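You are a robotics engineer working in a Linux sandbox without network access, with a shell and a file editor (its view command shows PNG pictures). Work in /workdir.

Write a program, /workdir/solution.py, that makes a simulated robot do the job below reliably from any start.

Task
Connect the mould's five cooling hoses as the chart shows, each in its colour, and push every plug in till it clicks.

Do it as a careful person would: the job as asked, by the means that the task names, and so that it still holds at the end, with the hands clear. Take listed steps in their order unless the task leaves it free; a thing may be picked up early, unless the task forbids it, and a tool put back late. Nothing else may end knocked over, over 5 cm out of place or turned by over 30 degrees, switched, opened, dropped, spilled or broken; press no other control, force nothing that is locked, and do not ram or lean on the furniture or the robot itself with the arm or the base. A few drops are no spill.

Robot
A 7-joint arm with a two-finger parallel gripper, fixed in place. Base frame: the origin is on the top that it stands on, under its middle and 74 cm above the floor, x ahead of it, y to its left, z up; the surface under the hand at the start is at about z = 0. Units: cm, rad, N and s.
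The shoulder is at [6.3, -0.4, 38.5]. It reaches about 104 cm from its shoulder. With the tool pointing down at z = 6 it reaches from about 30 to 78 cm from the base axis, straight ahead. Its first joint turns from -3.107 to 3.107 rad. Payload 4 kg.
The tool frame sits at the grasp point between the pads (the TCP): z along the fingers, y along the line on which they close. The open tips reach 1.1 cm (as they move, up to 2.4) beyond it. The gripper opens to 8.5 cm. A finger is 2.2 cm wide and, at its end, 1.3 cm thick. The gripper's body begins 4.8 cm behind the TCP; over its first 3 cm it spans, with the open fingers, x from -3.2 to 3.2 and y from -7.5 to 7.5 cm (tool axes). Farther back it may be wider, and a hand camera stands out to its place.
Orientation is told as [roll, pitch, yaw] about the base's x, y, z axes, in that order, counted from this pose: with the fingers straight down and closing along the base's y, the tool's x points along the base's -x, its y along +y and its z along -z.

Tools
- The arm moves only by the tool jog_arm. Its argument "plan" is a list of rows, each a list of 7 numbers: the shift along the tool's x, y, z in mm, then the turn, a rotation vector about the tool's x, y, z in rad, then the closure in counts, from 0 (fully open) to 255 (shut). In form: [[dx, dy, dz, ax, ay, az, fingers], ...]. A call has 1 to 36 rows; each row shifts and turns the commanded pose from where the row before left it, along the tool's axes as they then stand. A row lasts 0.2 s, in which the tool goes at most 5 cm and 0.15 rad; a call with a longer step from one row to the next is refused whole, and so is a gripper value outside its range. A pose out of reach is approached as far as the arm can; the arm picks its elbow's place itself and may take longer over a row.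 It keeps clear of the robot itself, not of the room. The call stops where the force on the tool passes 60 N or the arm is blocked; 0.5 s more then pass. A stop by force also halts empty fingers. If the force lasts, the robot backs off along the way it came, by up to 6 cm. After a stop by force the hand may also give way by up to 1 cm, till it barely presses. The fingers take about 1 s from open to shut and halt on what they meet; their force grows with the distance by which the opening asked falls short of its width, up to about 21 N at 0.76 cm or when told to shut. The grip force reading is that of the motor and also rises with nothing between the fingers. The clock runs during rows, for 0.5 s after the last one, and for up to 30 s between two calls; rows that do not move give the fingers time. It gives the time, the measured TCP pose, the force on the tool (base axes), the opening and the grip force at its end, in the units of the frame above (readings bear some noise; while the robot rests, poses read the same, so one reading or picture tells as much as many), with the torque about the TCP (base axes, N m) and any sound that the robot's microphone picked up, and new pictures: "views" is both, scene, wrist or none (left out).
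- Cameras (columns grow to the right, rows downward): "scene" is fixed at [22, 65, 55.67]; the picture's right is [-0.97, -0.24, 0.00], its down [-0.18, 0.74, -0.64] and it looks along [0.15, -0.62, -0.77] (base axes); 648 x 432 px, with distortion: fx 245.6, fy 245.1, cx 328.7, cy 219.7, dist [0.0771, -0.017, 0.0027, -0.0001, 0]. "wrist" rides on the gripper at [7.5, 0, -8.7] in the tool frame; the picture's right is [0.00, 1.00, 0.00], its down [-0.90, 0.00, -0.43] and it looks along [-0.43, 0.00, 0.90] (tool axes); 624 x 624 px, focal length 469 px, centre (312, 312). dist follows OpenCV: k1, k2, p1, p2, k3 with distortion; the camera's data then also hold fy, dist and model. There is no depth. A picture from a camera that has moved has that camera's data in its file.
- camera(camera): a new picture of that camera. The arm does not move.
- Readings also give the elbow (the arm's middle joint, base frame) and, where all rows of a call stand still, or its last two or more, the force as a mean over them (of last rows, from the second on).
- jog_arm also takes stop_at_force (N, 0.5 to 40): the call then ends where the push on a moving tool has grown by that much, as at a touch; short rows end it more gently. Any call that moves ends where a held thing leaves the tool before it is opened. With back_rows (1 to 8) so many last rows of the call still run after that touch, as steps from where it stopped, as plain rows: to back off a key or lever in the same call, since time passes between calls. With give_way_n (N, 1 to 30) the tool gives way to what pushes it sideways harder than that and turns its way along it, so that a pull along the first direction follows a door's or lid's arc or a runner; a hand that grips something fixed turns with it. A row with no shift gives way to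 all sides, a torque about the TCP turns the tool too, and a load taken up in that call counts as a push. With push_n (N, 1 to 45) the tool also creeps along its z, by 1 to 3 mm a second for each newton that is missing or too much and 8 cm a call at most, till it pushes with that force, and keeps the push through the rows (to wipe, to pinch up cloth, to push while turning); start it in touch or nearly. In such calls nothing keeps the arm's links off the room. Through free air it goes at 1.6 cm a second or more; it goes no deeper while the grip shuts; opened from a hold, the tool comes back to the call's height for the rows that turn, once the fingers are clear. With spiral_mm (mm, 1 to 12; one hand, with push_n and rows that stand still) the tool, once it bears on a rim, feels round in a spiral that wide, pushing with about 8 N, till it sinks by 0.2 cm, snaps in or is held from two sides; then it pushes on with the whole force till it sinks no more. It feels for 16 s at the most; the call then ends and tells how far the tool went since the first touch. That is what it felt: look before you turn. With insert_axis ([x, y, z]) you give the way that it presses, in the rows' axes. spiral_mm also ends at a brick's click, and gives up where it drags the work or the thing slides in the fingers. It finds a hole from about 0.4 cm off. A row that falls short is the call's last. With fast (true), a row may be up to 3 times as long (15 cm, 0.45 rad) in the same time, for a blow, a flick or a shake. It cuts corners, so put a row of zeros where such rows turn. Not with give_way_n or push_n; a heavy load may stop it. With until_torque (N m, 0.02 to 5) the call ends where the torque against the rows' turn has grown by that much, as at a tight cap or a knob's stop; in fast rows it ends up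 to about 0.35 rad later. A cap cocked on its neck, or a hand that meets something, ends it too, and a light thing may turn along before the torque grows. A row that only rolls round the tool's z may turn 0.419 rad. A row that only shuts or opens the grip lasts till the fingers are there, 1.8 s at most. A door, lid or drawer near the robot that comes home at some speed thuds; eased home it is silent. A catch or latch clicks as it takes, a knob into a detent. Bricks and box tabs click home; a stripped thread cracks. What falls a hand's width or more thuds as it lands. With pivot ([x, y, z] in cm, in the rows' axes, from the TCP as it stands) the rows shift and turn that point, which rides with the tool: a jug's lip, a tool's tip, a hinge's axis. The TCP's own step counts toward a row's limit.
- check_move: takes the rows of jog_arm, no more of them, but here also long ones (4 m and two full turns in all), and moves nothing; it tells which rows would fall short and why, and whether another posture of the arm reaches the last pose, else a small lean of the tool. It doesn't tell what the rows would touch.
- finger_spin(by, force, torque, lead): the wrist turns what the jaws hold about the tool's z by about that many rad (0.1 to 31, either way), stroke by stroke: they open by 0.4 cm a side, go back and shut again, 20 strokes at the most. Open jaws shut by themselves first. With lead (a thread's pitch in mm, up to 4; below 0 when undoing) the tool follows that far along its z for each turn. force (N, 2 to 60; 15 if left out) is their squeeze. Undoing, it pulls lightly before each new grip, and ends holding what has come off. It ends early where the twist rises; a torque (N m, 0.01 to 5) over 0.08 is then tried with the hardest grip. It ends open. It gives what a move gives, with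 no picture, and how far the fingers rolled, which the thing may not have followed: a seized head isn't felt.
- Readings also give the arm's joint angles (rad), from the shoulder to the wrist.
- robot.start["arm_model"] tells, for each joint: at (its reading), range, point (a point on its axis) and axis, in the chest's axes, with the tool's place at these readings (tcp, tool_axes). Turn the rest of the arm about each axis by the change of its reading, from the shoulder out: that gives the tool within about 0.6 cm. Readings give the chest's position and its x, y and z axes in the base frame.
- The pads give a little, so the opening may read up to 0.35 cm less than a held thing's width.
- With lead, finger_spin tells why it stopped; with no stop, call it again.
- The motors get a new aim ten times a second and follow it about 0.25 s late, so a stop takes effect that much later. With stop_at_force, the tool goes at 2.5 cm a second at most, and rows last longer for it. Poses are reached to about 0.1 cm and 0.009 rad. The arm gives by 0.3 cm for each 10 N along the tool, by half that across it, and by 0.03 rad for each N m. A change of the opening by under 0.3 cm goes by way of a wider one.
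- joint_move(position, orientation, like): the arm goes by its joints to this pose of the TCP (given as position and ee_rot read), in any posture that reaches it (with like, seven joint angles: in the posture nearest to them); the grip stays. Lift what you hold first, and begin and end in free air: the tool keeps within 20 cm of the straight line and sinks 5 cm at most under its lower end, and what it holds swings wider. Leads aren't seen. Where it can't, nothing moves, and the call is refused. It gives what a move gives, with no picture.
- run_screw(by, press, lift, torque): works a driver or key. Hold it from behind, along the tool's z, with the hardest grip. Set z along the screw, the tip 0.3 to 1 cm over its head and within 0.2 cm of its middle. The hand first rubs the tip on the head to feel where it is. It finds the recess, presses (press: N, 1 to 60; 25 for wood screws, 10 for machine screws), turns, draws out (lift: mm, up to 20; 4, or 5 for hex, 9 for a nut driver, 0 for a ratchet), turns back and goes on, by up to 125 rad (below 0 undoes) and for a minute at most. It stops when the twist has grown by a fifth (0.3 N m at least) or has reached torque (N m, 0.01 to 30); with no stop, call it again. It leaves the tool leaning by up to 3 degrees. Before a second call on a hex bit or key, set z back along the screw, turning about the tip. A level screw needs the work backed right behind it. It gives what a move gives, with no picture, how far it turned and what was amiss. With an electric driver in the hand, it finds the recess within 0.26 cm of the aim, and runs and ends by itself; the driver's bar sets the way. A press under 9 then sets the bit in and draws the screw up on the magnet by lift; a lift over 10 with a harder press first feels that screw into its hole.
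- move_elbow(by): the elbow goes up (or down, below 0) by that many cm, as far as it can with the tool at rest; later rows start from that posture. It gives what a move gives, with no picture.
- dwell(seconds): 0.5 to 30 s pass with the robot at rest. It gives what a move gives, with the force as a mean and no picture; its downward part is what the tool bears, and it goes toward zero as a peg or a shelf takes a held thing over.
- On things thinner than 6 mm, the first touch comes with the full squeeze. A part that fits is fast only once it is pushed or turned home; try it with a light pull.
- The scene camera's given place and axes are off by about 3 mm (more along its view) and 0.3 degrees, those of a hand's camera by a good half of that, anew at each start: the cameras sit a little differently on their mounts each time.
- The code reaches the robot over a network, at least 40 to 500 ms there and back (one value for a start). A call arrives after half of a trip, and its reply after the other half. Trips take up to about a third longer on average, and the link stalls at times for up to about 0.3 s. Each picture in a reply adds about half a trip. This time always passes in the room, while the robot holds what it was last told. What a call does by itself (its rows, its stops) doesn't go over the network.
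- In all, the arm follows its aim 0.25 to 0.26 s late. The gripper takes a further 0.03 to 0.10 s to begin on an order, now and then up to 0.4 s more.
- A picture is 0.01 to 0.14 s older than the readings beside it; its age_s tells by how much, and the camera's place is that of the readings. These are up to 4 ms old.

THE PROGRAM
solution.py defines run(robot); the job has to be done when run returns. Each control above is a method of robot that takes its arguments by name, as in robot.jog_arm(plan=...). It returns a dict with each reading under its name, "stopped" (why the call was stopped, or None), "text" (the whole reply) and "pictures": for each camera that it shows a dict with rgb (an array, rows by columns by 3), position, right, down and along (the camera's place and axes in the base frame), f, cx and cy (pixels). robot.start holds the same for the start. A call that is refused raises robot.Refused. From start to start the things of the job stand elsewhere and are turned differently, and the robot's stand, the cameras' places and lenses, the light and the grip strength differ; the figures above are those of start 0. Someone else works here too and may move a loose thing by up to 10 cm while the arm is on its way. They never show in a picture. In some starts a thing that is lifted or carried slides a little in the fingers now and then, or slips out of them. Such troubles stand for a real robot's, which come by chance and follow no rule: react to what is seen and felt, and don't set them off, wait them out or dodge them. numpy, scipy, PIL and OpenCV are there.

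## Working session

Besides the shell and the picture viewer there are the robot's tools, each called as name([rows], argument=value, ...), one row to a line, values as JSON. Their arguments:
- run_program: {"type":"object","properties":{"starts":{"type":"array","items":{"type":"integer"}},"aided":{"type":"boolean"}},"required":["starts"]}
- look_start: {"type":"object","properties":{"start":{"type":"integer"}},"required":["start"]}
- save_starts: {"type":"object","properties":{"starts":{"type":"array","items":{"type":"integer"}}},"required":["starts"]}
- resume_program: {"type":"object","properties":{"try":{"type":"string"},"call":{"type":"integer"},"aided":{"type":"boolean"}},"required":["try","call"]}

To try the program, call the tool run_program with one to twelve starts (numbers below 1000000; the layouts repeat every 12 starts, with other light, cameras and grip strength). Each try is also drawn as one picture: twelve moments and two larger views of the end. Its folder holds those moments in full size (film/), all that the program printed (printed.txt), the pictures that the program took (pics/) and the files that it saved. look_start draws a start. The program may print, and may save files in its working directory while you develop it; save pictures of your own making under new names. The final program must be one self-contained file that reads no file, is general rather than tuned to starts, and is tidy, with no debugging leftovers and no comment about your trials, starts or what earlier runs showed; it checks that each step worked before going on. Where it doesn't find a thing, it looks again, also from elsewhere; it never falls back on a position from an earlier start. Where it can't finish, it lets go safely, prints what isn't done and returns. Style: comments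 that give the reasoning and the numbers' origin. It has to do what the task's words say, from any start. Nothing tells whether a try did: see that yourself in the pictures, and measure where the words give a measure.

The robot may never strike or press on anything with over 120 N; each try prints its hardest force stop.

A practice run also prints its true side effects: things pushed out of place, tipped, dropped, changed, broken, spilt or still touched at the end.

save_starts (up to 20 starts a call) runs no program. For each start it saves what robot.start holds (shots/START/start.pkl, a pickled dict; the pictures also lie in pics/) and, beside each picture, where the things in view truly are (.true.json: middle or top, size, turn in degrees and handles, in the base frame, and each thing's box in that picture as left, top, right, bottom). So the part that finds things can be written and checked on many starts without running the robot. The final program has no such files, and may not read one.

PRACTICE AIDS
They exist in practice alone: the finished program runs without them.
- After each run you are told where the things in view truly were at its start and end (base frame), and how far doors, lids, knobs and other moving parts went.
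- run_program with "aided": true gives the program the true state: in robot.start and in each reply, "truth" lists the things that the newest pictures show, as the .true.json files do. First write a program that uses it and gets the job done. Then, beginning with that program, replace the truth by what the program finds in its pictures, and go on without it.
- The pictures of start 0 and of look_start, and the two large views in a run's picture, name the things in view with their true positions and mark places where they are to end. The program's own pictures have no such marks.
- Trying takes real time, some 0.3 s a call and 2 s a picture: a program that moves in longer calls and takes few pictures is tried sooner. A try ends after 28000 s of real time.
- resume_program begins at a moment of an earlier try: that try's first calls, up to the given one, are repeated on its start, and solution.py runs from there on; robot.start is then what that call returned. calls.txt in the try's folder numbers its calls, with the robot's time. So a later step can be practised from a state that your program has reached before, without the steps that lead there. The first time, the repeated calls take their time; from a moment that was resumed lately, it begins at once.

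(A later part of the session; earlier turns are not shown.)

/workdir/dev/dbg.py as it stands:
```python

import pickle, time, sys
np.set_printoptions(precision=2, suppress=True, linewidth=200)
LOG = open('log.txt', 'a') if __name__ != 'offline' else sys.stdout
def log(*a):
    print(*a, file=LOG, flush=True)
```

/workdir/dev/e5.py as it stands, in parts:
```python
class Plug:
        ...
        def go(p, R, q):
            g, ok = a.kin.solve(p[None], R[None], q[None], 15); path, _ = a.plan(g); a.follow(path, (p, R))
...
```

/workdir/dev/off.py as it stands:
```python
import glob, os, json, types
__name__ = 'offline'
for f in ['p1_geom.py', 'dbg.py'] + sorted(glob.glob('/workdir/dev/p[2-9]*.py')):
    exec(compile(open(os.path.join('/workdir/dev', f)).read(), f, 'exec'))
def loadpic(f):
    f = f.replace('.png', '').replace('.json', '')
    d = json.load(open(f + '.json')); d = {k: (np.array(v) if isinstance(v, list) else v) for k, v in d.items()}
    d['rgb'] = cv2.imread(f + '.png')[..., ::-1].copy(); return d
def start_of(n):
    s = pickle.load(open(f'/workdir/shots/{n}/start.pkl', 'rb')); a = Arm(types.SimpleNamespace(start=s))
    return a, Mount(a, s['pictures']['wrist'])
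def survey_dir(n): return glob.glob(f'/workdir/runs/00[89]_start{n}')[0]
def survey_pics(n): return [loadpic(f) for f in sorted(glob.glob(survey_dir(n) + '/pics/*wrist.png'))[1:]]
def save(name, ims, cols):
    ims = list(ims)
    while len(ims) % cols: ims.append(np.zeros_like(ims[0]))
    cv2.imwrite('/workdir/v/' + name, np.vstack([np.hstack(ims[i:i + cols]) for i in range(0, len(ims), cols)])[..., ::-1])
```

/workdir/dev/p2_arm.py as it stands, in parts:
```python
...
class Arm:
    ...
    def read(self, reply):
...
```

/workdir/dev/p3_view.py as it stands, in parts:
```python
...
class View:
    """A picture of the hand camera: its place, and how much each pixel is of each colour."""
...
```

run_program(starts=[10,6], aided=true)

```text
start 10: the program ran to its end; ended at 560 s after 274 calls; force stops 0; side effects: none; picture: runs/010_start10/film.png
truly, at the start (base frame, cm): blue hose middle [61.9, 25.0, 0.5]; hose plug middle [85.4, 25.2, 0.8], turned 176.0 degrees; hose plug middle [38.4, 25.2, 0.8], turned -169.0 degrees; red hose middle [43.7, 22.2, 0.5]; hose plug middle [71.2, 21.9, 0.8], turned 166.0 degrees; hose plug middle [16.2, 23.1, 0.8], turned -179.0 degrees; blue hose middle [47.0, 18.0, 0.5]; hose plug middle [70.5, 18.2, 0.8], turned 176.0 degrees; hose plug middle [23.5, 18.2, 0.8], turned -170.0 degrees; black hose middle [59.5, 13.1, 0.5]; hose plug middle [74.9, 14.7, 0.8], turned 9.0 degrees; hose plug middle [44.0, 12.4, 0.8], turned -2.0 degrees; red hose middle [49.5, 11.2, 0.5]; hose plug middle [76.9, 12.8, 0.8], turned 166.0 degrees; hose plug middle [22.0, 11.1, 0.8], turned 176.0 degrees; hose chart middle [83.8, -24.6, 13.3], turned 163.0 degrees
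truly, at the end (base frame, cm): blue hose middle [44.1, 13.5, 12.5]; hose plug middle [56.4, 10.8, 1.1], turned 31.0 degrees; hose plug middle [37.8, 3.8, 9.2], turned 90.0 degrees; red hose middle [49.4, -4.1, 10.1]; hose plug middle [72.9, -7.0, 0.8], turned -89.0 degrees; hose plug middle [32.2, 3.8, 9.1], turned 91.0 degrees; blue hose middle [52.6, 5.0, 6.7]; hose plug middle [70.7, 17.8, 1.1], turned -47.0 degrees; hose plug middle [35.0, -6.9, 2.0], turned 102.0 degrees; black hose middle [59.5, 13.3, 0.5]; hose plug middle [74.9, 15.4, 0.8], turned 20.0 degrees; hose plug middle [44.1, 12.5, 0.8], turned 2.0 degrees; red hose middle [51.1, 5.3, 9.5]; hose plug middle [74.8, 13.3, 0.8], turned -75.0 degrees; hose plug middle [32.2, -1.8, 9.1], turned 91.0 degrees

start 6: the program crashed; ended at 43 s after 25 calls; force stops 0; side effects: hs blue hose2 b is still touched; picture: runs/010_start6/film.png
truly, at the start (base frame, cm): blue hose middle [13.8, 48.6, 0.5]; hose plug middle [29.7, 65.9, 0.8], turned -137.0 degrees; hose plug middle [-2.4, 31.5, 0.8], turned -121.0 degrees; red hose middle [12.8, 43.4, 0.5]; hose plug middle [31.9, 63.2, 0.8], turned -150.0 degrees; hose plug middle [-6.7, 24.0, 0.8], turned -132.0 degrees; blue hose middle [17.0, 42.4, 0.5]; hose plug middle [33.5, 59.2, 0.8], turned 62.0 degrees; hose plug middle [0.2, 25.9, 0.8], turned -117.0 degrees; black hose middle [22.4, 41.2, 1.0]; hose plug middle [34.7, 50.4, 0.8], turned 37.0 degrees; hose plug middle [8.4, 34.7, 1.4], turned 137.0 degrees; red hose middle [24.8, 44.4, 0.5]; hose plug middle [42.5, 65.5, 0.8], turned -163.0 degrees; hose plug middle [7.0, 23.4, 0.8], turned -116.0 degrees
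truly, at the end (base frame, cm): blue hose middle [13.8, 48.6, 0.5]; hose plug middle [29.7, 65.9, 0.8], turned -137.0 degrees; hose plug middle [-2.4, 31.5, 0.8], turned -121.0 degrees; red hose middle [12.8, 43.4, 0.5]; hose plug middle [31.9, 63.2, 0.8], turned -166.0 degrees; hose plug middle [-6.7, 24.0, 0.8], turned -127.0 degrees; blue hose middle [15.9, 40.3, 4.3]; hose plug middle [31.2, 56.9, 0.8], turned 81.0 degrees; hose plug middle [0.2, 25.8, 12.2], turned -8.0 degrees; black hose middle [21.1, 42.8, 1.6]; hose plug middle [34.6, 50.4, 0.8], turned -147.0 degrees; hose plug middle [7.4, 35.9, 1.0], turned -150.0 degrees; red hose middle [24.8, 44.4, 0.5]; hose plug middle [42.5, 65.5, 0.8], turned -165.0 degrees; hose plug middle [7.0, 23.4, 0.8], turned 11.0 degrees
Traceback (most recent call last):
  File "solution.py", line 691, in run
    if not plug_in(pl[0], s1): continue
           ~~~~~~~^^^^^^^^^^^
  File "solution.py", line 673, in plug_in
    go(S + 4 * UP - 8 * inward - Ri @ tip, Ri, qi)
    ~~^^^^^^^^^^^^^^^^^^^^^^^^^^^^^^^^^^^^^^^^^^^^
  File "solution.py", line 666, in go
    g, ok = a.kin.solve(p[None], R[None], q[None], 15); path, _ = a.plan(g); a.follow(path, (p, R))
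                                                                  ~~~~~~^^^
  File "solution.py", line 330, in plan
    raise Stuck("no clear way for the arm")
<run_path>.Stuck: no clear way for the arm
```

```bash
cd /workdir; cat runs/010_start10/log.txt; cat runs/010_start6/log.txt; ls runs/010_start10/pics | grep png | tr '\n' ' '
```

```text
== blue B 3
holds 4 20 20 plug [-33.87  17.24   0.8 ] [-1.  0.  0.]
grasp cost 1.78 lean 45.0 az 0.0 [ 0.02  1.3  -0.6   1.77  0.33  0.96  2.4 ] [0.6  0.9  0.   2.06 0.84 0.9  0.19]
 at grasp [ 0.13 -0.07  0.12] [-0.6  0.5 -0.7] None
 opening 1.49
 over socket: true centre off [-0.09 -0.27 -0.13] F [-0.44 -0.24 -0.71] op 1.49
 pushed [ 0.07 -0.03  0.02] [-0.5  1.4 -0.6]  stopped in row 7: the force on the tool changed by as much as was asked; the commanded pose now lies on the row's line, as far along as the tool got
 pulled [-0.04 -0.04  0.69] [ 0.04 -0.05 -0.31]  None
lost
== red D 5
holds 4 20 15 plug [-35.37  10.14   0.8 ] [-1.  0.  0.]
grasp cost 2.03 lean 45.0 az 0.0 [ 0.7   1.25  0.6   1.93  2.34 -1.15  0.53] [0.69 0.88 0.   2.21 0.84 0.82 0.06]
 at grasp [ 0.02 -0.05  0.02] [-0.3  0.1 -0.1] None
 opening 1.45
 over socket: true centre off [ 0.01 -0.26 -0.13] F [-0.13  0.26 -0.62] op 1.45
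 pushed [-0.04  0.04 -1.36] [-0.83  1.9  12.8 ] snap None
 pulled [-0.05  0.03 -1.35] [ 0.18  0.27 -3.51]  None
 hose centre [-9.17  3.13 11.2 ]
holds 4 21 0 plug [11.25  9.77  1.12] [ 0.96  0.28 -0.08]
== red C 2
holds 4 20 19 plug [-41.17  22.03   0.8 ] [-1.    0.04  0.  ]
grasp cost 1.56 lean 45.0 az 0.0 [ 0.58  1.15  0.    1.94  2.55 -0.83 -0.04] [0.8  0.89 0.   2.08 0.67 0.91 0.14]
 at grasp [ 0.06 -0.06  0.01] [-0.5  0.2 -0.2] None
 opening 1.48
 over socket: true centre off [ 0.03 -0.06 -0.03] F [-0.15  0.04 -0.6 ] op 1.48
 pushed [-0.04  0.03 -1.37] [ 1.72  3.35 14.44] snap None
 pulled [-0.04  0.04 -1.36] [ 2.59  0.29 -4.39]  stopped in row 6: the force on the tool changed by as much as was asked; the commanded pose now lies on the row's line, as far along as the tool got
 hose centre [-9.87  8.83  9.8 ]
holds 4 23 20 plug [ 8.09 20.83  0.8 ] [0.83 0.55 0.  ]
grasp cost 1.37 lean 45.0 az 0.0 [ 0.22  1.17  0.    1.73  0.49 -0.56 -0.16] [0.35 1.16 0.   1.07 0.75 1.33 0.88]
 at grasp [0.16 0.11 0.49] [-2.9 -0.9  7.5] None
 opening 1.46
 over socket: true centre off [-0.07 -0.47  0.17] F [-0.15 -0.06 -0.22] op 1.46
 pushed [ 0.42  0.06 -0.31] [-3.    1.47 22.97]  None
 pulled [ 0.41  0.04 -0.29] [-0.08  1.85 13.39]  None
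== blue A 6
holds 4 21 20 plug [-18.17  24.34   0.8 ] [-1.   -0.04  0.  ]
grasp cost 1.93 lean 45.0 az 0.0 [ 0.19  1.44 -0.6   1.04  0.26  1.48  2.53] [0.71 0.92 0.   1.95 0.7  0.98 0.25]
 at grasp [-0.11 -0.03  0.13] [ 0.2  0.4 -0.2] None
 opening 1.45
 over socket: true centre off [ 0.03 -0.07  0.07] F [-0.38  0.06 -0.19] op 1.45
 pushed [-0.08  0.08 -1.44] [-2.52  2.43 12.26] snap None
 pulled [-0.08  0.08 -1.44] [-0.4  1.4 -0.5]  stopped in row 5: the force on the tool changed by as much as was asked; the commanded pose now lies on the row's line, as far along as the tool got
 hose centre [-7.67  7.53 12.2 ]
holds 12 67 66 plug [ 6.6  16.31  2.27] [ 0.72  0.6  -0.36]
grasp cost 1.01 lean 35.0 az 0.0 [0.35 1.08 0.   1.45 0.38 0.31 0.12] [0.56 1.13 0.   1.35 0.78 1.39 0.56]
 at grasp [0.08 0.   0.23] [-1.9  0.   1.8] None
 opening 1.5
 over socket: true centre off [ 0.03 -0.47  0.07] F [0.65 0.01 2.75] op 1.5
 pushed [ 0.   -0.16 -0.03] [-0.3  0.1  0.5]  stopped in row 9: the force on the tool changed by as much as was asked; the commanded pose now lies on the row's line, as far along as the tool got
 pulled [-0.08 -0.06  0.58] [ 0.1   0.16 -0.65]  None
== black 1 4
holds 4 21 6 plug [12.25 13.41  0.69] [0.99 0.12 0.04]
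grasp cost 2.14 lean 25.0 az 0.0 [ 0.23  1.13  0.    1.42  0.43  0.13 -0.53] [0.51 1.45 0.   0.68 0.93 1.73 0.85]
 at grasp [-0.01  0.06  1.36] [-1.   0.3  1. ] stopped in row 5: the force on the tool changed by as much as was asked; the commanded pose now lies on the row's line, as far along as the tool got
 opening 0.01
 over socket: true centre off [ -9.17   7.03 -12.63] F [ 0.07  0.35 -0.24] op 0.01
 pushed [-0.04  0.15 -1.62] [-2.3  -0.56  2.13]  None
 pulled [-0.07  0.1  -1.11] [-0.17 -0.05 -0.05]  None
stuck no clear posture for the arm
lost
== blue B 3
holds 4 20 19 plug [-33.85  17.26   0.8 ] [-1.  0.  0.]
grasp cost 1.64 lean 45.0 az 0.0 [ 1.32  1.16  0.    1.82  2.67 -0.93 -0.11] [1.52 0.9  0.   2.06 0.72 0.92 0.17]
 at grasp [ 0.03 -0.01 -0.05] [-0.6 -0.4 -0.2] None
 opening 1.49
000_scene.png 000_wrist.png 004_wrist.png 008_wrist.png 012_wrist.png 015_wrist.png 016_scene.png 024_wrist.png 028_scene.png 028_wrist.png 034_scene.png 034_wrist.png 035_wrist.png 039_scene.png 039_wrist.png 043_wrist.png 046_wrist.png 051_wrist.png 054_wrist.png 056_scene.png 059_wrist.png 063_wrist.png 067_wrist.png 070_wrist.png 071_scene.png 083_wrist.png 087_scene.png 087_wrist.png 097_scene.png 097_wrist.png 098_wrist.png 101_scene.png 101_wrist.png 104_wrist.png 108_wrist.png 111_wrist.png 114_wrist.png 115_scene.png 118_wrist.png 121_wrist.png 125_wrist.png 127_wrist.png 128_scene.png 138_wrist.png 141_scene.png 141_wrist.png 150_scene.png 150_wrist.png 151_wrist.png 154_scene.png 154_wrist.png 157_wrist.png 160_wrist.png 164_wrist.png 166_wrist.png 167_scene.png 173_wrist.png 177_scene.png 177_wrist.png 182_scene.png 182_wrist.png 183_wrist.png 186_scene.png 186_wrist.png 190_wrist.png 193_wrist.png 196_wrist.png 199_wrist.png 200_scene.png 205_wrist.png 209_scene.png 209_wrist.png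 213_scene.png 213_wrist.png 214_wrist.png 217_scene.png 217_wrist.png 220_wrist.png 223_wrist.png 226_wrist.png 230_wrist.png 231_scene.png 236_wrist.png 239_scene.png 239_wrist.png 244_scene.png 244_wrist.png 245_wrist.png 248_scene.png 248_wrist.png 252_wrist.png 255_wrist.png 257_wrist.png 261_wrist.png 262_scene.png 267_wrist.png 270_scene.png 270_wrist.png 275_scene.png 275_wrist.png 276_wrist.png 279_scene.png 279_wrist.png 283_wrist.png 287_wrist.png 290_wrist.png 291_scene.png 295_wrist.png 298_wrist.png 301_wrist.png 304_wrist.png 305_scene.png 
```

View /workdir/runs/010_start10/film.png

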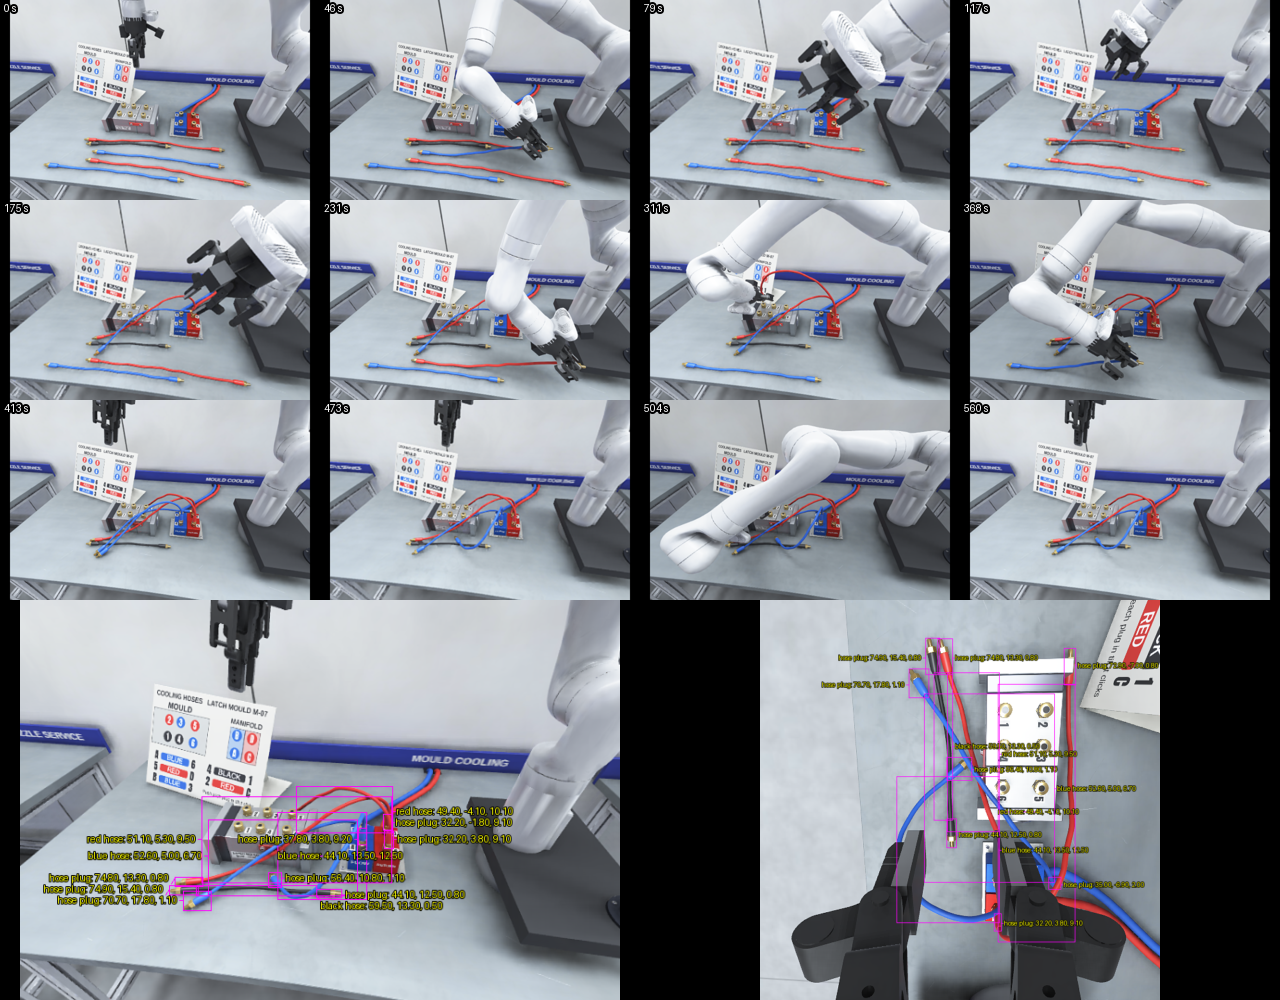

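```bash
cd /workdir; cat dev/mont.py; P=runs/010_start10/pics; python3 dev/mont.py v/m.png 4 480 $P/024_wrist.png $P/028_wrist.png $P/034_wrist.png $P/035_wrist.png $P/177_wrist.png $P/182_wrist.png $P/183_wrist.png $P/239_wrist.png $P/244_wrist.png $P/245_wrist.png $P/150_wrist.png $P/151_wrist.png
```

```text
import sys,cv2,numpy as np
out=sys.argv[1]; cols=int(sys.argv[2]); size=int(sys.argv[3]); ims=[]
for f in sys.argv[4:]:
    im=cv2.imread(f); h,w=im.shape[:2]; im=cv2.resize(im,(size,int(size*h/w)),interpolation=cv2.INTER_AREA)
    cv2.putText(im,f.split('/')[-1][:14],(4,16),0,0.5,(0,255,255),1); ims.append(im)
H=max(i.shape[0] for i in ims); ims=[np.pad(i,((0,H-i.shape[0]),(0,0),(0,0))) for i in ims]
while len(ims)%cols: ims.append(np.zeros_like(ims[0]))
cv2.imwrite(out,np.vstack([np.hstack(ims[i:i+cols]) for i in range(0,len(ims),cols)]))
```

View /workdir/v/m.png

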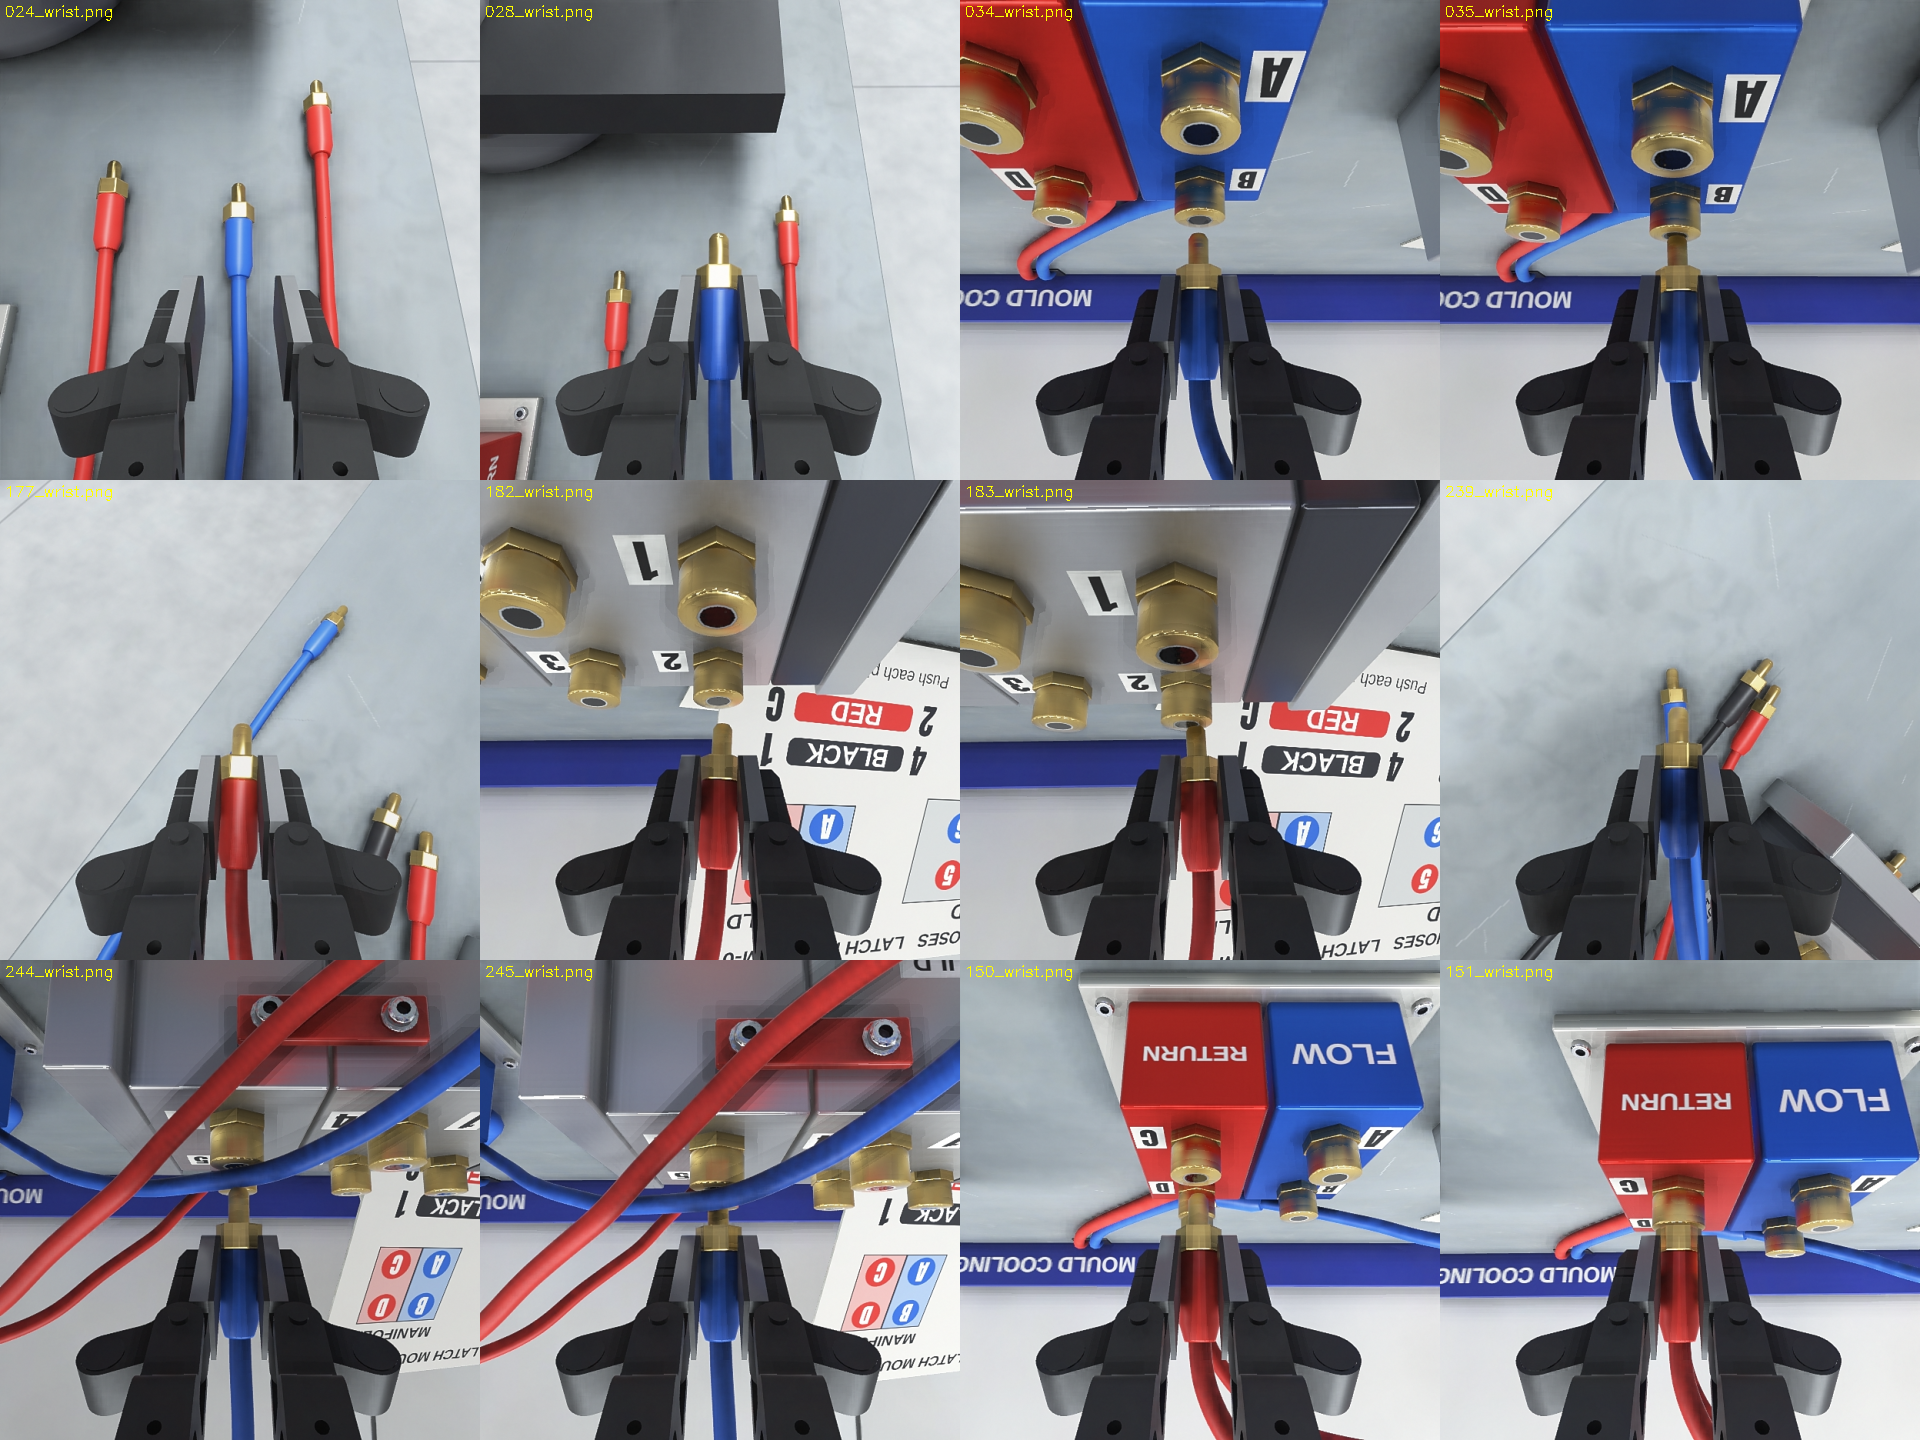

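```bash
cd /workdir; P=runs/010_start10/pics; python3 dev/mont.py v/m.png 4 480 $P/157_wrist.png $P/160_wrist.png $P/164_wrist.png $P/166_wrist.png $P/220_wrist.png $P/223_wrist.png $P/226_wrist.png $P/230_wrist.png
```

```text
(no output)
```

View /workdir/v/m.png

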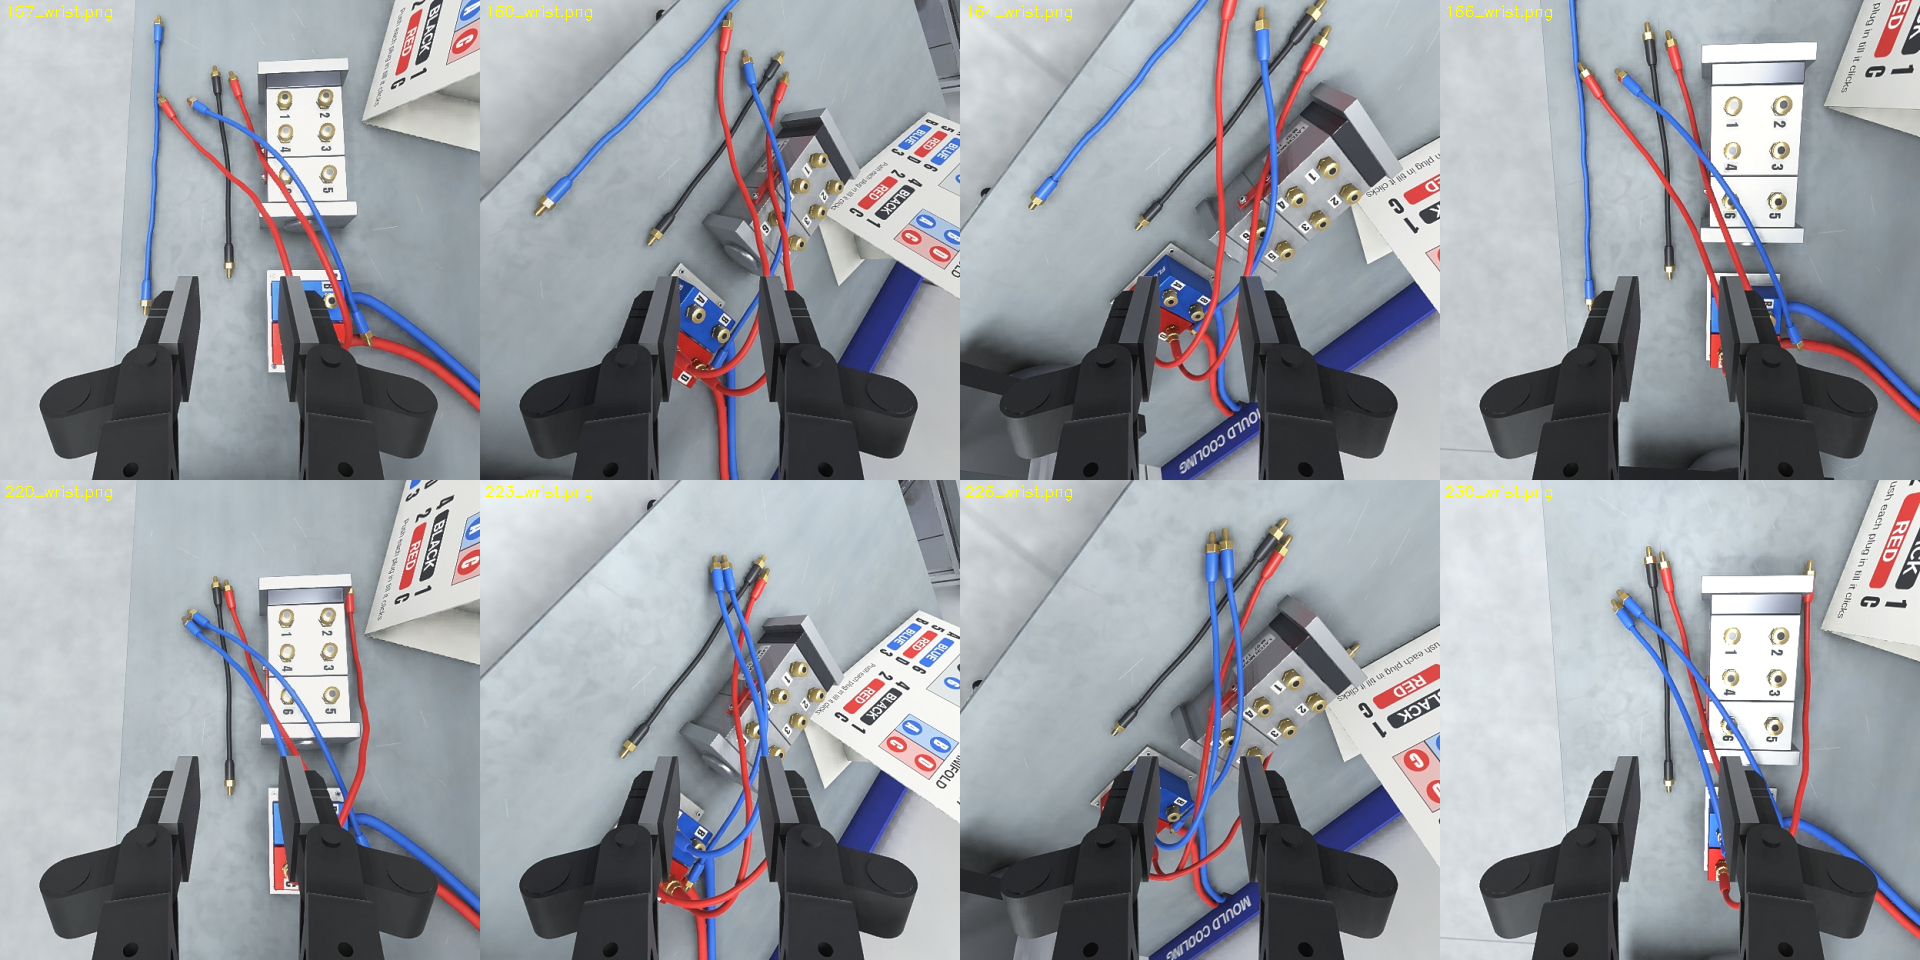

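```bash
cd /workdir/dev
python3 - <<'EOF'
exec(open('/workdir/dev/off.py').read())
P='/workdir/runs/010_start10/pics/'
ims=[]
for k in ('028','034','177','182','239','150'):
    im=cv2.imread(P+k+'_wrist.png')[280:520,252:372,::-1]; ims.append(cv2.resize(im,None,fx=2.6,fy=2.6,interpolation=cv2.INTER_CUBIC))
a,m=start_of(10)
for k in ('028','034','177','182','239','150'):
    v=View(loadpic(P+k+'_wrist'),m,8.5); v.open[:]=1
    r,g,b=np.moveaxis(v.rgb,-1,0)
    im=np.dstack([np.maximum(v.maps['red'],v.maps['brass']),np.maximum(v.maps['brass'],.6*v.maps['black']),v.maps['blue']])[280:520,252:372]
    ims.append(cv2.resize((im*255).astype(np.uint8),None,fx=2.6,fy=2.6,interpolation=cv2.INTER_CUBIC))
save('m.png',ims,6)
EOF
```

```text
(no output)
```

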